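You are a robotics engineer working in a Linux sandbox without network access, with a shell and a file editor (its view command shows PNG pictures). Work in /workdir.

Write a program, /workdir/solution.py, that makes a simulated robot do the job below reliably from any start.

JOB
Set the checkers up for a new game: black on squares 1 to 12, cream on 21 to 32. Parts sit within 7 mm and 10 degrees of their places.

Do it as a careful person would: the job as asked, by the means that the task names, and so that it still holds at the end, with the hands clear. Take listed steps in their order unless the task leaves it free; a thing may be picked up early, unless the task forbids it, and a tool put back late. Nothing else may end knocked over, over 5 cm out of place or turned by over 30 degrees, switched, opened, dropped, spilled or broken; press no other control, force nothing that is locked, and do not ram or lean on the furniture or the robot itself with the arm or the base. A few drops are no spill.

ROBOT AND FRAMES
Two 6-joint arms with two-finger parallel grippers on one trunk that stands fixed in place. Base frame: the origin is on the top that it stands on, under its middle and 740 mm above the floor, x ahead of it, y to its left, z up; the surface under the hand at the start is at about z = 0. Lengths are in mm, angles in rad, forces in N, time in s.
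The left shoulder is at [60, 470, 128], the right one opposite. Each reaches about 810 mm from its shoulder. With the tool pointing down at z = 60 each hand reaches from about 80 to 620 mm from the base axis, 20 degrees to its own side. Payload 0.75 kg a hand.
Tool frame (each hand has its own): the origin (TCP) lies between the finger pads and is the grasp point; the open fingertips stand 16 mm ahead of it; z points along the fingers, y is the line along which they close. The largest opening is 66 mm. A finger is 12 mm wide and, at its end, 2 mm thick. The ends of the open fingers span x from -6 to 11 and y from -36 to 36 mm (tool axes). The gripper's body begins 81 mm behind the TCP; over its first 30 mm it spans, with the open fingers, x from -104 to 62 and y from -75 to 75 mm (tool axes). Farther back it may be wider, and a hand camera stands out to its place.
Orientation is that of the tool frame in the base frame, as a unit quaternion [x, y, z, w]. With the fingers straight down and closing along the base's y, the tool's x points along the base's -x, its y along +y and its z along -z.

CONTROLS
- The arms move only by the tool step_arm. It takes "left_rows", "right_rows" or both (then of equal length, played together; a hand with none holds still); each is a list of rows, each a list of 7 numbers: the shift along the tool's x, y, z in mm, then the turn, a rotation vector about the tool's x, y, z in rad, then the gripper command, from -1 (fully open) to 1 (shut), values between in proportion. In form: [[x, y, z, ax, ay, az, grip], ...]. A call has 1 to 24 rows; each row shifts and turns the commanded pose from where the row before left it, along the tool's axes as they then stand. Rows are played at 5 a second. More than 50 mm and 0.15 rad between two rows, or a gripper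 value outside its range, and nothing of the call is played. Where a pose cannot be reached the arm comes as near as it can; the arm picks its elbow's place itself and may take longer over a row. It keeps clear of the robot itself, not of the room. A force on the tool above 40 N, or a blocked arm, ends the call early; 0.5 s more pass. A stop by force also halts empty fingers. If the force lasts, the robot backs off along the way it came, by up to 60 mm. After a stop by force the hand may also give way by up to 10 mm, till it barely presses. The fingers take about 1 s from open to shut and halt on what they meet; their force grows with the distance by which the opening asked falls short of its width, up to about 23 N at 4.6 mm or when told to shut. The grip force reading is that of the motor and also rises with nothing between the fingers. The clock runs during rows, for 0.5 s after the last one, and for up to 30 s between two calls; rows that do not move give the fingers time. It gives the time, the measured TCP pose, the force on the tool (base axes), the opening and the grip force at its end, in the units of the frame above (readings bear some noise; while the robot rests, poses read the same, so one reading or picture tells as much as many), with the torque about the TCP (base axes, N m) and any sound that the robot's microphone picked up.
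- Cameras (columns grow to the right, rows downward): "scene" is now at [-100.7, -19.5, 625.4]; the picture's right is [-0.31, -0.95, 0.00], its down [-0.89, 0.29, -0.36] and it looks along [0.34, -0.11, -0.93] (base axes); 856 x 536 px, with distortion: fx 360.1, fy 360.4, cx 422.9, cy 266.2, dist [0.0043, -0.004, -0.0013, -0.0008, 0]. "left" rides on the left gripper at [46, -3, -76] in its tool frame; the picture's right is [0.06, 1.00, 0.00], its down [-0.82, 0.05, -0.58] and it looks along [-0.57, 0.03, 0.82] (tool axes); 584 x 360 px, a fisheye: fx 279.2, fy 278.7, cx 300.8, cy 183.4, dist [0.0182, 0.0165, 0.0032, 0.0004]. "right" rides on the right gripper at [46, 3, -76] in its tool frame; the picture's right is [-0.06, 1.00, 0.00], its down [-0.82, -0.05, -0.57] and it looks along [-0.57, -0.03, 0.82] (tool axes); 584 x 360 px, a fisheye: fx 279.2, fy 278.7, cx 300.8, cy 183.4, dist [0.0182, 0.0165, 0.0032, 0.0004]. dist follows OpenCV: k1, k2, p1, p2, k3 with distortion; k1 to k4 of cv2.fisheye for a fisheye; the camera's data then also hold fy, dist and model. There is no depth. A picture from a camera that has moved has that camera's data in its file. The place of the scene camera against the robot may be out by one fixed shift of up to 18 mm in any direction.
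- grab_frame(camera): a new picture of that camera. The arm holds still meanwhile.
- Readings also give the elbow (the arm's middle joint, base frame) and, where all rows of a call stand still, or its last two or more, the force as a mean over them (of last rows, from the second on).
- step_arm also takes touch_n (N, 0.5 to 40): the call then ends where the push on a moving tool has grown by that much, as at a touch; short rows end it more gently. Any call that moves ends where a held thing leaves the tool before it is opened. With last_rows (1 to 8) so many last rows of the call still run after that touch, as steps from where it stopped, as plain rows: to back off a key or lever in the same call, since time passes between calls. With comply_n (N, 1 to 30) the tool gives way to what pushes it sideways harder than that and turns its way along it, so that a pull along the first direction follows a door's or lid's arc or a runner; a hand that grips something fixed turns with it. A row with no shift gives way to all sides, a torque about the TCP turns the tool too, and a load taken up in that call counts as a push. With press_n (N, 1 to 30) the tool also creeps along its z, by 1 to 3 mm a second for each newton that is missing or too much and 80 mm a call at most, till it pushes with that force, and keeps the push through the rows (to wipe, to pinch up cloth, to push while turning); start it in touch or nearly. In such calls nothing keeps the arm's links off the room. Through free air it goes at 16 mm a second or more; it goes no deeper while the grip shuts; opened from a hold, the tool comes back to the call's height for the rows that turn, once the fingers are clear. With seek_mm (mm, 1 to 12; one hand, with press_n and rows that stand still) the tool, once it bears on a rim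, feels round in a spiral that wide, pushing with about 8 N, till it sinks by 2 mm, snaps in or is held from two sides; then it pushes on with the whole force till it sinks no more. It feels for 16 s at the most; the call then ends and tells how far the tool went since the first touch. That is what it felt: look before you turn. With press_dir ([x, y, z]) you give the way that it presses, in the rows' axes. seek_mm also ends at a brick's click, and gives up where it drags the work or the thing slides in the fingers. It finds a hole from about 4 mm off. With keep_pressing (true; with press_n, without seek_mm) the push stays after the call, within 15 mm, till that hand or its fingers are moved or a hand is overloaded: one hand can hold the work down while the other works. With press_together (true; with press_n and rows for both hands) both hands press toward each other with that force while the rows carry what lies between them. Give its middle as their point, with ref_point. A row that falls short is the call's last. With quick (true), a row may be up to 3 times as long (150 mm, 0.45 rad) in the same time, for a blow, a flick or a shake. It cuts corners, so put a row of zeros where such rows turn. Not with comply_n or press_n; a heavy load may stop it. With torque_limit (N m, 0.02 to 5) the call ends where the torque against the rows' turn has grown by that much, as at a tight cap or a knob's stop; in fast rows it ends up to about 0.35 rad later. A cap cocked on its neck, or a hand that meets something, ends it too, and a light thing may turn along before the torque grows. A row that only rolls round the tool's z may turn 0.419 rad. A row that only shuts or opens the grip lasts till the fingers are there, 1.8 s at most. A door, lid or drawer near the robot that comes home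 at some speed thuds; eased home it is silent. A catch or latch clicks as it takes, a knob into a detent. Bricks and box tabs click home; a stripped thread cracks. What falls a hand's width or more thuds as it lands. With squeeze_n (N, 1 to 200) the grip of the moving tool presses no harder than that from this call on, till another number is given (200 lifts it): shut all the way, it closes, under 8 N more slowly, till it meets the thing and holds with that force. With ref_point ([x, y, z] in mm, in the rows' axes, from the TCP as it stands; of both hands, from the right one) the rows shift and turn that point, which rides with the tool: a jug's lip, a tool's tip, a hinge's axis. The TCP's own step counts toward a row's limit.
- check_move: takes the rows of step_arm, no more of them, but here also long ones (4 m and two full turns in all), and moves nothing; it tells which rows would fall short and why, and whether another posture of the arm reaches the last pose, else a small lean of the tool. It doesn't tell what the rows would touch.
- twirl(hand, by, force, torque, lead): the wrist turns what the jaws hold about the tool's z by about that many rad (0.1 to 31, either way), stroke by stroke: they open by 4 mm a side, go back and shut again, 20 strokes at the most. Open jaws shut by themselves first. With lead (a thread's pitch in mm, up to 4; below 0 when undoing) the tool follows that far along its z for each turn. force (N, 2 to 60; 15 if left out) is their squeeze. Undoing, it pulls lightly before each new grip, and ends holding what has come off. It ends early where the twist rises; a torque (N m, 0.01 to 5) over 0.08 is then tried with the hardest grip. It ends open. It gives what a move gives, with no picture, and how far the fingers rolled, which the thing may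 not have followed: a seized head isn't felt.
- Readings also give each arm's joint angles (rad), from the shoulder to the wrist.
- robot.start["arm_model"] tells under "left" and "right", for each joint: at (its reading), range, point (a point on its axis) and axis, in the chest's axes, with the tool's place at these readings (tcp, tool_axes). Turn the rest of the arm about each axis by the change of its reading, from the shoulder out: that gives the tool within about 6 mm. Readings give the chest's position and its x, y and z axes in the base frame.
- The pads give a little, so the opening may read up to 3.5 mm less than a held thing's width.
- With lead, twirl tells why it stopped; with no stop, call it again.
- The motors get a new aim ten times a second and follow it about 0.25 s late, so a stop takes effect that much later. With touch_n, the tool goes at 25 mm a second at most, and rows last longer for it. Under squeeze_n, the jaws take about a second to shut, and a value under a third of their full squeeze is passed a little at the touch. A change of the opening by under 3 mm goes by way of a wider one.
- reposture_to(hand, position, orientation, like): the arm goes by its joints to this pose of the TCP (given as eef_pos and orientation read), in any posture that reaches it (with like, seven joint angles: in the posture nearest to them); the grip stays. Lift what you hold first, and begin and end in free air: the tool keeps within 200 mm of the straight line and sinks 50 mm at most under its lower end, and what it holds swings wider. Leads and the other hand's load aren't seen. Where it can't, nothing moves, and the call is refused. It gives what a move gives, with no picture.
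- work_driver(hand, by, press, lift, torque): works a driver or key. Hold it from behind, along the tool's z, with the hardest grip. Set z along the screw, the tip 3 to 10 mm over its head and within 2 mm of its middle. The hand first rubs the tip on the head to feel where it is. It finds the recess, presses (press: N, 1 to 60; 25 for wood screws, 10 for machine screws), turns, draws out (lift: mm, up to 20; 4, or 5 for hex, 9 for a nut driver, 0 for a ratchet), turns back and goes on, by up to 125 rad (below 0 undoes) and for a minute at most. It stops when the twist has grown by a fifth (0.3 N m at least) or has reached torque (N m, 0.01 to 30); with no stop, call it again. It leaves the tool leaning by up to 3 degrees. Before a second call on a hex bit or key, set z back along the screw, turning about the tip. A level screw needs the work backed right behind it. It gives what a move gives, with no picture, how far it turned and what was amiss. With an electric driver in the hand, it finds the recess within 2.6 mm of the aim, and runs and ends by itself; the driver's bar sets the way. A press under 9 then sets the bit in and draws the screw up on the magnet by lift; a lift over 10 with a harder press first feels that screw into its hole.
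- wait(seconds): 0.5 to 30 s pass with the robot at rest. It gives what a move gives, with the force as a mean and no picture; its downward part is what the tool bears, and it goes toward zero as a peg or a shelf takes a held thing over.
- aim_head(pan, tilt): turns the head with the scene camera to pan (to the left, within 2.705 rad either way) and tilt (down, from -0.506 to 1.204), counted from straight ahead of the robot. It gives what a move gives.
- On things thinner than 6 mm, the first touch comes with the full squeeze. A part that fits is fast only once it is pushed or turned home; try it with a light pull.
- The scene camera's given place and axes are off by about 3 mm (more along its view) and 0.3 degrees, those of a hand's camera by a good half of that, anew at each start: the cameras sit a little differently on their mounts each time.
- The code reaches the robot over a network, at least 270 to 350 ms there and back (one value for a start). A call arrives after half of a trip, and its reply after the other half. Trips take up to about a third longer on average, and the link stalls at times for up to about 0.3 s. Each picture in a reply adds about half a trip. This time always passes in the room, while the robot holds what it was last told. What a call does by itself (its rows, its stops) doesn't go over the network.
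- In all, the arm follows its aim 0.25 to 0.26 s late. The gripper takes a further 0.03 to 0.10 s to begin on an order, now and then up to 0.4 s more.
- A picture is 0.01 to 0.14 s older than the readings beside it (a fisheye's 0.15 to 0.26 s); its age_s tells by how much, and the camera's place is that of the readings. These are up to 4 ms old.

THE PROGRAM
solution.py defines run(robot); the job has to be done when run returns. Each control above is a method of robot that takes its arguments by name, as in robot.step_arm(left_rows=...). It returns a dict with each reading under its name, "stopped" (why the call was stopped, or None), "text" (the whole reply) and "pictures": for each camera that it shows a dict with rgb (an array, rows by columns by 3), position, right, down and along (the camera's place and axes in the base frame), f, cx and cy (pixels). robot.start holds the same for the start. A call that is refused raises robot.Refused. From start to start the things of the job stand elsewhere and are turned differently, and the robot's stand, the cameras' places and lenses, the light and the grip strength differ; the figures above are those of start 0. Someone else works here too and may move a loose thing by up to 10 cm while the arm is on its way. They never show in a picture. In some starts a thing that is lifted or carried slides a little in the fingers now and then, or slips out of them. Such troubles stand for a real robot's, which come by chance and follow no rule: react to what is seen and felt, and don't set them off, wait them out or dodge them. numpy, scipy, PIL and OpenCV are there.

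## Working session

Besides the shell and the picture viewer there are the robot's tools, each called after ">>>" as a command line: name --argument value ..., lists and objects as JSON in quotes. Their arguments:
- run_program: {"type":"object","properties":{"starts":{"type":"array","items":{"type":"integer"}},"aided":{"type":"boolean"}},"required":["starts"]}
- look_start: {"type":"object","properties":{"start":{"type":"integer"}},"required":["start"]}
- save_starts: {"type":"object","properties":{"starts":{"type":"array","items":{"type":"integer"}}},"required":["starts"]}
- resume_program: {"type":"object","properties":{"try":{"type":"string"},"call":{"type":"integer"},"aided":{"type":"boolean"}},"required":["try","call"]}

Start 0 reads:
time: 0.0
left_eef_pos: [288.2, -0.9, 216.6]
left_orientation: [0.003, 1.0, 0.009, -0.004]
left_contact_force: [-0.6, 0.2, -0.3]
left_moment: [0.0, -0.03, -0.01]
left_finger_gap: 66.0
left_finger_force: 0.0
left_joint angles: [1.119, 0.747, 0.0, 0.454, 0.0, 1.96, 1.114]
left_elbow: [170.4, 247.1, 312.1]
right_eef_pos: [275.0, -415.8, 243.1]
right_orientation: [0.0, 1.0, -0.002, -0.005]
right_contact_force: [-0.4, -0.4, 0.4]
right_moment: [0.0, -0.02, 0.01]
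right_finger_gap: 65.9
right_finger_force: 0.2
right_joint angles: [0.248, -0.445, 0.0, 1.955, -0.002, 1.644, 0.248]
right_elbow: [-12.1, -489.2, 422.5]
chest position: [-0.0, 0.1, 128.1]
chest axes: [[1.0, 0.0, 0.0], [0.0, 1.0, 0.0], [0.0, 0.0, 1.0]]
head pan, tilt: [-0.318, 1.201]
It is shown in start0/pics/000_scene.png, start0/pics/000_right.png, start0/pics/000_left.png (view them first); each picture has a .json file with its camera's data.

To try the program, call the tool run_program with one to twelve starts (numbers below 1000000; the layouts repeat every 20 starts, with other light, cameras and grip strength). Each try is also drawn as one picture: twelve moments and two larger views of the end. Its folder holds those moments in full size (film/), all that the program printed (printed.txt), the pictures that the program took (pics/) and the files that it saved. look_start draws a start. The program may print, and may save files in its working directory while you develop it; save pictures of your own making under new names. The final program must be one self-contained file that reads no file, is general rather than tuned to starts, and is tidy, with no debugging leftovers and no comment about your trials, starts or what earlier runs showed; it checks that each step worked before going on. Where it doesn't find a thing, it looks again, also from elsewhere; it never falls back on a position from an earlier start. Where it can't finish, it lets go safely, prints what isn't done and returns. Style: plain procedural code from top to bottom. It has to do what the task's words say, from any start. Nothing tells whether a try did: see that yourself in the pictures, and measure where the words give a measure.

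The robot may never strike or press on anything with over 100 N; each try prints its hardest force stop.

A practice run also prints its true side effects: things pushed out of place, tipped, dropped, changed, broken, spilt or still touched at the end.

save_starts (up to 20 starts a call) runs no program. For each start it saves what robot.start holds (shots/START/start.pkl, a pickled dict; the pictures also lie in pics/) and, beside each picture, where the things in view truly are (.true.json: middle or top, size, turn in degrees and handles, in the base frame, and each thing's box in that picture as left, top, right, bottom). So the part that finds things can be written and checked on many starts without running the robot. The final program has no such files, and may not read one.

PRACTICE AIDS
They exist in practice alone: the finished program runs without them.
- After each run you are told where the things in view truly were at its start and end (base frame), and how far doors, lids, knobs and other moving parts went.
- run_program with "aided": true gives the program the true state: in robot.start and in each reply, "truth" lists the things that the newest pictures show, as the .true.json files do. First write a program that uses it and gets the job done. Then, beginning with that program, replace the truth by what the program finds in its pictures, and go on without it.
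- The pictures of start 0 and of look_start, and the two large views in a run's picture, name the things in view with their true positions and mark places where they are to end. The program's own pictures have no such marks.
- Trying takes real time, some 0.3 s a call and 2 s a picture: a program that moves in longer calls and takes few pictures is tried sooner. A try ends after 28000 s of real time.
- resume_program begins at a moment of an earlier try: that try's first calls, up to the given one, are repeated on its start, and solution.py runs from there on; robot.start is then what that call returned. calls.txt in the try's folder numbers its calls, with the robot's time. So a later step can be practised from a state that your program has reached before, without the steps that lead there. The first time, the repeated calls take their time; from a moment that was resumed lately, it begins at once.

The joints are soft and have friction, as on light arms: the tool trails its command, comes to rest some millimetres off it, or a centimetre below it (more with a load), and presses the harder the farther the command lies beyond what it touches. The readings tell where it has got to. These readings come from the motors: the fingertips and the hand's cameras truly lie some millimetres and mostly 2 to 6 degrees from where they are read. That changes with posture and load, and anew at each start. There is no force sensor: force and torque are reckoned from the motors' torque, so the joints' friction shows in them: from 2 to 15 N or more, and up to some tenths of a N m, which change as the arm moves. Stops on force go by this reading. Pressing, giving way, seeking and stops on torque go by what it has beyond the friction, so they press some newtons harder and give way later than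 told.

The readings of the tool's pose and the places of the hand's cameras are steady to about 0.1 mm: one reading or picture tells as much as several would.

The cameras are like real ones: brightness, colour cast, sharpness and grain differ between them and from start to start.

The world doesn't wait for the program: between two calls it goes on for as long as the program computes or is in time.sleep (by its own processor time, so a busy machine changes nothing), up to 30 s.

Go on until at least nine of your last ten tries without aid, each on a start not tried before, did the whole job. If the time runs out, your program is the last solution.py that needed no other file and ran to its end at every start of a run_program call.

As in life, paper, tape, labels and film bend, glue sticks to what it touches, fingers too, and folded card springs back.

```bash
cd /workdir; ls -laR . | head -50; nproc; free -g; python3 -c "import cv2, numpy, scipy; print(cv2.__version__, numpy.__version__, scipy.__version__)"
```

```text
.:
total 16
drwxr-xr-x  4 agent agent 4096 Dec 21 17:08 .
drwxr-xr-x 22 root  root  4096 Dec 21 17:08 ..
drwxr-xr-x  2 agent agent 4096 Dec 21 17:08 pics
drwxr-xr-x  3 agent agent 4096 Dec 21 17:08 start0

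./pics:
total 8
drwxr-xr-x 2 agent agent 4096 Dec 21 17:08 .
drwxr-xr-x 4 agent agent 4096 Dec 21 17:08 ..

./start0:
total 12
drwxr-xr-x 3 agent agent 4096 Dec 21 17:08 .
drwxr-xr-x 4 agent agent 4096 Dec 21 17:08 ..
drwxr-xr-x 2 agent agent 4096 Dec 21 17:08 pics

./start0/pics:
total 1064
drwxr-xr-x 2 agent agent   4096 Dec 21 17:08 .
drwxr-xr-x 3 agent agent   4096 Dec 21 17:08 ..
-rw-r--r-- 1 agent agent    268 Jan  1  1970 000_left.json
-rw-r--r-- 1 agent agent 262836 Jan  1  1970 000_left.png
-rw-r--r-- 1 agent agent    271 Jan  1  1970 000_right.json
-rw-r--r-- 1 agent agent 251881 Jan  1  1970 000_right.png
-rw-r--r-- 1 agent agent    274 Jan  1  1970 000_scene.json
-rw-r--r-- 1 agent agent 547752 Jan  1  1970 000_scene.png
2
               total        used        free      shared  buff/cache   available
Mem:               3           0           3           0           0           3
Swap:              0           0           0
4.12.0 2.3.5 1.16.1
```

View /workdir/start0/pics/000_scene.png

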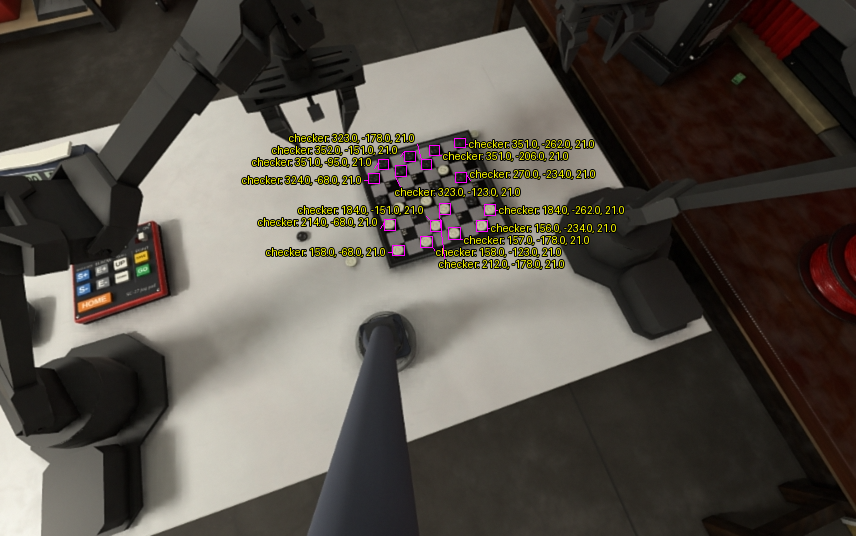

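View /workdir/start0/pics/000_left.png

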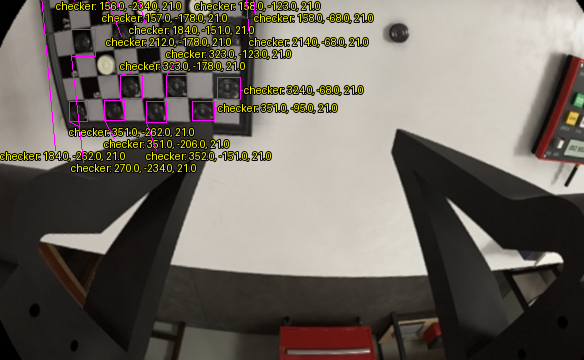

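View /workdir/start0/pics/000_right.png

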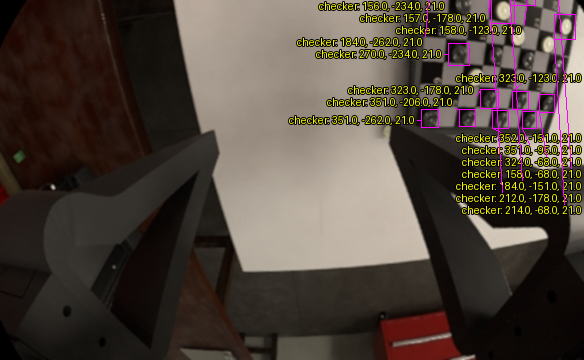

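>>> save_starts --starts '[0,1,2,3,4,5,6,7,8,9,10,11,12,13,14,15,16,17,18,19]'

```text
shots/0: start.pkl, pics/000_scene.true.json, pics/000_right.true.json, pics/000_left.true.json
shots/1: start.pkl, pics/000_scene.true.json, pics/000_right.true.json, pics/000_left.true.json
shots/2: start.pkl, pics/000_scene.true.json, pics/000_right.true.json, pics/000_left.true.json
shots/3: start.pkl, pics/000_scene.true.json, pics/000_right.true.json, pics/000_left.true.json
shots/4: start.pkl, pics/000_scene.true.json, pics/000_right.true.json, pics/000_left.true.json
shots/5: start.pkl, pics/000_scene.true.json, pics/000_right.true.json, pics/000_left.true.json
shots/6: start.pkl, pics/000_scene.true.json, pics/000_right.true.json, pics/000_left.true.json
shots/7: start.pkl, pics/000_scene.true.json, pics/000_right.true.json, pics/000_left.true.json
shots/8: start.pkl, pics/000_scene.true.json, pics/000_right.true.json, pics/000_left.true.json
shots/9: start.pkl, pics/000_scene.true.json, pics/000_right.true.json, pics/000_left.true.json
shots/10: start.pkl, pics/000_scene.true.json, pics/000_right.true.json, pics/000_left.true.json
shots/11: start.pkl, pics/000_scene.true.json, pics/000_right.true.json, pics/000_left.true.json
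shots/12: start.pkl, pics/000_scene.true.json, pics/000_right.true.json, pics/000_left.true.json
shots/13: start.pkl, pics/000_scene.true.json, pics/000_right.true.json, pics/000_left.true.json
shots/14: start.pkl, pics/000_scene.true.json, pics/000_right.true.json, pics/000_left.true.json
shots/15: start.pkl, pics/000_scene.true.json, pics/000_right.true.json, pics/000_left.true.json
shots/16: start.pkl, pics/000_scene.true.json, pics/000_right.true.json, pics/000_left.true.json
shots/17: start.pkl, pics/000_scene.true.json, pics/000_right.true.json, pics/000_left.true.json
shots/18: start.pkl, pics/000_scene.true.json, pics/000_right.true.json, pics/000_left.true.json
shots/19: start.pkl, pics/000_scene.true.json, pics/000_right.true.json, pics/000_left.true.json
```

```bash
cd /workdir; cat start0/pics/*.json; ls shots/0 shots/0/pics; cat shots/0/pics/*scene*.true.json
```

```text
{"position": [242.6, -5.4, 293.7], "right": [-0.0561, 0.9982, 0.0175], "down": [0.8216, 0.0363, 0.569], "along": [0.5673, 0.0463, -0.8221], "f": 279.2, "cx": 300.8, "cy": 183.4, "fy": 278.7, "dist": [0.0182, 0.0165, 0.0032, 0.0004], "model": "fisheye", "age_s": 0.209}{"position": [229.4, -412.8, 319.8], "right": [0.0585, 0.9983, -0.0047], "down": [0.8232, -0.0456, 0.566], "along": [0.5648, -0.037, -0.8244], "f": 279.2, "cx": 300.8, "cy": 183.4, "fy": 278.7, "dist": [0.0182, 0.0165, 0.0032, 0.0004], "model": "fisheye", "age_s": 0.204}{"position": [-100.7, -19.5, 625.4], "right": [-0.3119, -0.9501, 0.0], "down": [-0.8855, 0.2907, -0.3624], "along": [0.3443, -0.113, -0.932], "f": 360.1, "cx": 422.9, "cy": 266.2, "fy": 360.4, "dist": [0.0043, -0.004, -0.0013, -0.0008, 0], "model": "radial", "age_s": 0.024}shots/0:
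pics
start.pkl

shots/0/pics:
000_left.json
000_left.png
000_left.true.json
000_right.json
000_right.png
000_right.true.json
000_scene.json
000_scene.png
000_scene.true.json
{"time_s": 0.0, "things": [{"name": "checker", "centre": [351.0, -262.0, 21.0], "size": [21.0, 21.0, 6.0], "yaw": 4.0, "tilt": 0, "foot_top_z": [18.0, 23.0], "box": [454, 138, 465, 147]}, {"name": "checker", "centre": [351.0, -206.0, 21.0], "size": [21.0, 21.0, 6.0], "yaw": -68.0, "tilt": 0, "foot_top_z": [18.0, 23.0], "box": [429, 145, 439, 155]}, {"name": "checker", "centre": [352.0, -151.0, 21.0], "size": [21.0, 21.0, 6.0], "yaw": -33.0, "tilt": 0, "foot_top_z": [18.0, 23.0], "box": [404, 151, 415, 161]}, {"name": "checker", "centre": [351.0, -95.0, 21.0], "size": [21.0, 21.0, 6.0], "yaw": -170.0, "tilt": 0, "foot_top_z": [18.0, 23.0], "box": [378, 159, 388, 169]}, {"name": "checker", "centre": [323.0, -178.0, 21.0], "size": [21.0, 21.0, 6.0], "yaw": -28.0, "tilt": 0, "foot_top_z": [18.0, 23.0], "box": [421, 159, 431, 169]}, {"name": "checker", "centre": [323.0, -123.0, 21.0], "size": [21.0, 21.0, 6.0], "yaw": 18.0, "tilt": 0, "foot_top_z": [18.0, 23.0], "box": [395, 165, 406, 176]}, {"name": "checker", "centre": [324.0, -68.0, 21.0], "size": [21.0, 21.0, 6.0], "yaw": 91.0, "tilt": 0, "foot_top_z": [18.0, 23.0], "box": [368, 173, 379, 183]}, {"name": "checker", "centre": [156.0, -234.0, 21.0], "size": [21.0, 21.0, 6.0], "yaw": 104.0, "tilt": 0, "foot_top_z": [18.0, 23.0], "box": [476, 220, 487, 231]}, {"name": "checker", "centre": [157.0, -178.0, 21.0], "size": [21.0, 21.0, 6.0], "yaw": -132.0, "tilt": 0, "foot_top_z": [18.0, 23.0], "box": [448, 227, 460, 239]}, {"name": "checker", "centre": [158.0, -123.0, 21.0], "size": [21.0, 21.0, 6.0], "yaw": -86.0, "tilt": 0, "foot_top_z": [18.0, 23.0], "box":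 [420, 236, 432, 247]}, {"name": "checker", "centre": [158.0, -68.0, 21.0], "size": [21.0, 21.0, 6.0], "yaw": -5.0, "tilt": 0, "foot_top_z": [18.0, 23.0], "box": [392, 245, 404, 255]}, {"name": "checker", "centre": [184.0, -262.0, 21.0], "size": [21.0, 21.0, 6.0], "yaw": -61.0, "tilt": 0, "foot_top_z": [18.0, 23.0], "box": [484, 204, 495, 215]}, {"name": "checker", "centre": [184.0, -151.0, 21.0], "size": [21.0, 21.0, 6.0], "yaw": -107.0, "tilt": 0, "foot_top_z": [18.0, 23.0], "box": [430, 220, 441, 231]}, {"name": "checker", "centre": [212.0, -178.0, 21.0], "size": [21.0, 21.0, 6.0], "yaw": -17.0, "tilt": 0, "foot_top_z": [18.0, 23.0], "box": [439, 203, 450, 214]}, {"name": "checker", "centre": [214.0, -68.0, 21.0], "size": [21.0, 21.0, 6.0], "yaw": -79.0, "tilt": 0, "foot_top_z": [18.0, 23.0], "box": [384, 219, 395, 230]}, {"name": "checker", "centre": [270.0, -234.0, 21.0], "size": [21.0, 21.0, 6.0], "yaw": -128.0, "tilt": 0, "foot_top_z": [18.0, 23.0], "box": [455, 172, 466, 182]}]}
```

```bash
cd /workdir; python3 -c "
import pickle, json
s=pickle.load(open('shots/0/start.pkl','rb'))
for k,v in s.items():
    if k=='pictures':
        for c,p in v.items(): print(c,{kk:(vv if kk!='rgb' else vv.shape) for kk,vv in p.items()})
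    else: print(k,repr(v))
import glob
for i in range(20):
    for c in ['scene','left','right']:
        t=json.load(open(f'shots/{i}/pics/000_{c}.true.json'))
        from collections import Counter
        print(i,c,Counter(x['name'] for x in t['things']), [k for k in t])
"
python3 - <<'E'
import cv2, numpy as np
ims=[cv2.imread(f'/workdir/shots/{i}/pics/000_scene.png') for i in range(20)]
print([im.shape for im in ims])
for k in range(5):
    g=np.vstack([np.hstack(ims[4*k:4*k+2]),np.hstack(ims[4*k+2:4*k+4])])
    cv2.imwrite(f'/tmp/g{k}.png',g)
E
```

```text
stopped None
text 'time: 0.0\nleft_eef_pos: [288.2, -0.9, 216.6]\nleft_orientation: [0.003, 1.0, 0.009, -0.004]\nleft_contact_force: [-0.6, 0.2, -0.3]\nleft_moment: [0.0, -0.03, -0.01]\nleft_finger_gap: 66.0\nleft_finger_force: 0.0\nleft_joint angles: [1.119, 0.747, 0.0, 0.454, 0.0, 1.96, 1.114]\nleft_elbow: [170.4, 247.1, 312.1]\nright_eef_pos: [275.0, -415.8, 243.1]\nright_orientation: [0.0, 1.0, -0.002, -0.005]\nright_contact_force: [-0.4, -0.4, 0.4]\nright_moment: [0.0, -0.02, 0.01]\nright_finger_gap: 65.9\nright_finger_force: 0.2\nright_joint angles: [0.248, -0.445, 0.0, 1.955, -0.002, 1.644, 0.248]\nright_elbow: [-12.1, -489.2, 422.5]\nchest position: [-0.0, 0.1, 128.1]\nchest axes: [[1.0, 0.0, 0.0], [0.0, 1.0, 0.0], [0.0, 0.0, 1.0]]\nhead pan, tilt: [-0.318, 1.201]'
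time 0.0
left_eef_pos [288.2, -0.9, 216.6]
left_orientation [0.003, 1.0, 0.009, -0.004]
left_contact_force [-0.6, 0.2, -0.3]
left_moment [0.0, -0.03, -0.01]
left_finger_gap 66.0
left_finger_force 0.0
left_joint angles [1.119, 0.747, 0.0, 0.454, 0.0, 1.96, 1.114]
left_elbow [170.4, 247.1, 312.1]
right_eef_pos [275.0, -415.8, 243.1]
right_orientation [0.0, 1.0, -0.002, -0.005]
right_contact_force [-0.4, -0.4, 0.4]
right_moment [0.0, -0.02, 0.01]
right_finger_gap 65.9
right_finger_force 0.2
right_joint angles [0.248, -0.445, 0.0, 1.955, -0.002, 1.644, 0.248]
right_elbow [-12.1, -489.2, 422.5]
chest position [-0.0, 0.1, 128.1]
chest axes [[1.0, 0.0, 0.0], [0.0, 1.0, 0.0], [0.0, 0.0, 1.0]]
head pan, tilt [-0.318, 1.201]
scene {'position': array([-100.7,  -19.5,  625.4]), 'right': array([-0.3119, -0.9501,  0.    ]), 'down': array([-0.8855,  0.2907, -0.3624]), 'along': array([ 0.3443, -0.113 , -0.932 ]), 'f': 360.1, 'cx': 422.9, 'cy': 266.2, 'fy': 360.4, 'dist': array([ 0.0043, -0.004 , -0.0013, -0.0008,  0.    ]), 'model': 'radial', 'age_s': 0.024, 'rgb': (536, 856, 3)}
right {'position': array([ 229.4, -412.8,  319.8]), 'right': array([ 0.0585,  0.9983, -0.0047]), 'down': array([ 0.8232, -0.0456,  0.566 ]), 'along': array([ 0.5648, -0.037 , -0.8244]), 'f': 279.2, 'cx': 300.8, 'cy': 183.4, 'fy': 278.7, 'dist': array([0.0182, 0.0165, 0.0032, 0.0004]), 'model': 'fisheye', 'age_s': 0.204, 'rgb': (360, 584, 3)}
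left {'position': array([242.6,  -5.4, 293.7]), 'right': array([-0.0561,  0.9982,  0.0175]), 'down': array([0.8216, 0.0363, 0.569 ]), 'along': array([ 0.5673,  0.0463, -0.8221]), 'f': 279.2, 'cx': 300.8, 'cy': 183.4, 'fy': 278.7, 'dist': array([0.0182, 0.0165, 0.0032, 0.0004]), 'model': 'fisheye', 'age_s': 0.209, 'rgb': (360, 584, 3)}
arm_model {'left': {'at': [1.11928, 0.74648, 0.0, 0.45431, 0.00035, 1.96018, 1.11404], 'range': [[-3.05433, 3.05433], [-1.81514, 1.22173], [0.0, 0.0], [0.03491, 3.10669], [-3.05433, 3.05433], [-1.8326, 2.19911], [-3.05433, 3.05433]], 'point': [[60.0, 470.0, -48.0], [60.0, 470.0, 0.0], [60.0, 470.0, 0.0], [168.0, 247.4, 179.8], [249.3, 79.6, 252.2], [290.0, -4.3, 288.4], [289.1, -2.5, 183.6]], 'axis': [[0.0, 0.0, -1.0], [0.8998, 0.4363, 0.0], [0.0, 0.0, 0.0], [0.8998, 0.4363, 0.0], [-0.4068, 0.8389, -0.3617], [0.8999, 0.4362, -0.0004], [0.0088, -0.0171, 0.9998]], 'slides': [False, False, False, False, False, False, False], 'tcp': [288.3, -0.9, 88.6], 'tool_axes': [[-1.0, 0.0045, 0.008], [0.0047, 0.9998, 0.0171], [-0.008, 0.0171, -0.9998]]}, 'right': {'at': [0.24819, -0.44558, 0.0, 1.95477, -0.00105, 1.6448, 0.24714], 'range': [[-3.05433, 3.05433], [-1.81514, 1.22173], [0.0, 0.0], [0.03491, 3.10669], [-3.05433, 3.05433], [-1.8326, 2.19911], [-3.05433, 3.05433]], 'point': [[60.0, -470.0, -48.0], [60.0, -470.0, 0.0], [60.0, -470.0, 0.0], [-13.2, -488.6, 296.4], [180.3, -439.5, 308.7], [277.0, -415.0, 314.9], [275.8, -415.4, 210.1]], 'axis': [[0.0, 0.0, 1.0], [-0.2457, 0.9693, 0.0], [0.0, 0.0, 0.0], [-0.2457, 0.9693, 0.0], [0.9675, 0.2452, 0.0615], [-0.2456, 0.9694, -0.001], [-0.0118, -0.004, -0.9999]], 'slides': [False, False, False, False, False, False, False], 'tcp': [274.7, -415.8, 115.1], 'tool_axes': [[-0.9999, -0.0002, 0.011], [-0.0002, 1.0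, -0.004], [-0.011, -0.004, -0.9999]]}}
0 scene Counter({'checker': 16}) ['time_s', 'things']
0 left Counter({'checker': 16}) ['time_s', 'things']
0 right Counter({'checker': 16}) ['time_s', 'things']
1 scene Counter({'checker': 16}) ['time_s', 'things']
1 left Counter({'checker': 16}) ['time_s', 'things']
1 right Counter({'checker': 16}) ['time_s', 'things']
2 scene Counter({'checker': 16}) ['time_s', 'things']
2 left Counter({'checker': 16}) ['time_s', 'things']
2 right Counter({'checker': 16}) ['time_s', 'things']
3 scene Counter({'checker': 16}) ['time_s', 'things']
3 left Counter({'checker': 16}) ['time_s', 'things']
3 right Counter({'checker': 16}) ['time_s', 'things']
4 scene Counter({'checker': 16}) ['time_s', 'things']
4 left Counter({'checker': 16}) ['time_s', 'things']
4 right Counter({'checker': 16}) ['time_s', 'things']
5 scene Counter({'checker': 16}) ['time_s', 'things']
5 left Counter({'checker': 16}) ['time_s', 'things']
5 right Counter({'checker': 16}) ['time_s', 'things']
6 scene Counter({'checker': 16}) ['time_s', 'things']
6 left Counter({'checker': 16}) ['time_s', 'things']
6 right Counter({'checker': 16}) ['time_s', 'things']
7 scene Counter({'checker': 16}) ['time_s', 'things']
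7 left Counter({'checker': 16}) ['time_s', 'things']
7 right Counter({'checker': 16}) ['time_s', 'things']
8 scene Counter({'checker': 16}) ['time_s', 'things']
8 left Counter({'checker': 16}) ['time_s', 'things']
8 right Counter({'checker': 16}) ['time_s', 'things']
9 scene Counter({'checker': 16}) ['time_s', 'things']
9 left Counter({'checker': 16}) ['time_s', 'things']
9 right Counter({'checker': 16}) ['time_s', 'things']
10 scene Counter({'checker': 16}) ['time_s', 'things']
10 left Counter({'checker': 16}) ['time_s', 'things']
10 right Counter({'checker': 16}) ['time_s', 'things']
11 scene Counter({'checker': 16}) ['time_s', 'things']
11 left Counter({'checker': 16}) ['time_s', 'things']
11 right Counter({'checker': 16}) ['time_s', 'things']
12 scene Counter({'checker': 16}) ['time_s', 'things']
12 left Counter({'checker': 16}) ['time_s', 'things']
12 right Counter({'checker': 16}) ['time_s', 'things']
13 scene Counter({'checker': 16}) ['time_s', 'things']
13 left Counter({'checker': 16}) ['time_s', 'things']
13 right Counter({'checker': 16}) ['time_s', 'things']
14 scene Counter({'checker': 16}) ['time_s', 'things']
14 left Counter({'checker': 16}) ['time_s', 'things']
14 right Counter({'checker': 16}) ['time_s', 'things']
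15 scene Counter({'checker': 16}) ['time_s', 'things']
15 left Counter({'checker': 16}) ['time_s', 'things']
15 right Counter({'checker': 16}) ['time_s', 'things']
16 scene Counter({'checker': 16}) ['time_s', 'things']
16 left Counter({'checker': 16}) ['time_s', 'things']
16 right Counter({'checker': 16}) ['time_s', 'things']
17 scene Counter({'checker': 16}) ['time_s', 'things']
17 left Counter({'checker': 16}) ['time_s', 'things']
17 right Counter({'checker': 16}) ['time_s', 'things']
18 scene Counter({'checker': 16}) ['time_s', 'things']
18 left Counter({'checker': 16}) ['time_s', 'things']
18 right Counter({'checker': 16}) ['time_s', 'things']
19 scene Counter({'checker': 16}) ['time_s', 'things']
19 left Counter({'checker': 16}) ['time_s', 'things']
19 right Counter({'checker': 16}) ['time_s', 'things']
[(536, 856, 3), (536, 856, 3), (536, 856, 3), (536, 856, 3), (536, 856, 3), (536, 856, 3), (536, 856, 3), (536, 856, 3), (536, 856, 3), (536, 856, 3), (536, 856, 3), (536, 856, 3), (536, 856, 3), (536, 856, 3), (536, 856, 3), (536, 856, 3), (536, 856, 3), (536, 856, 3), (536, 856, 3), (536, 856, 3)]
```

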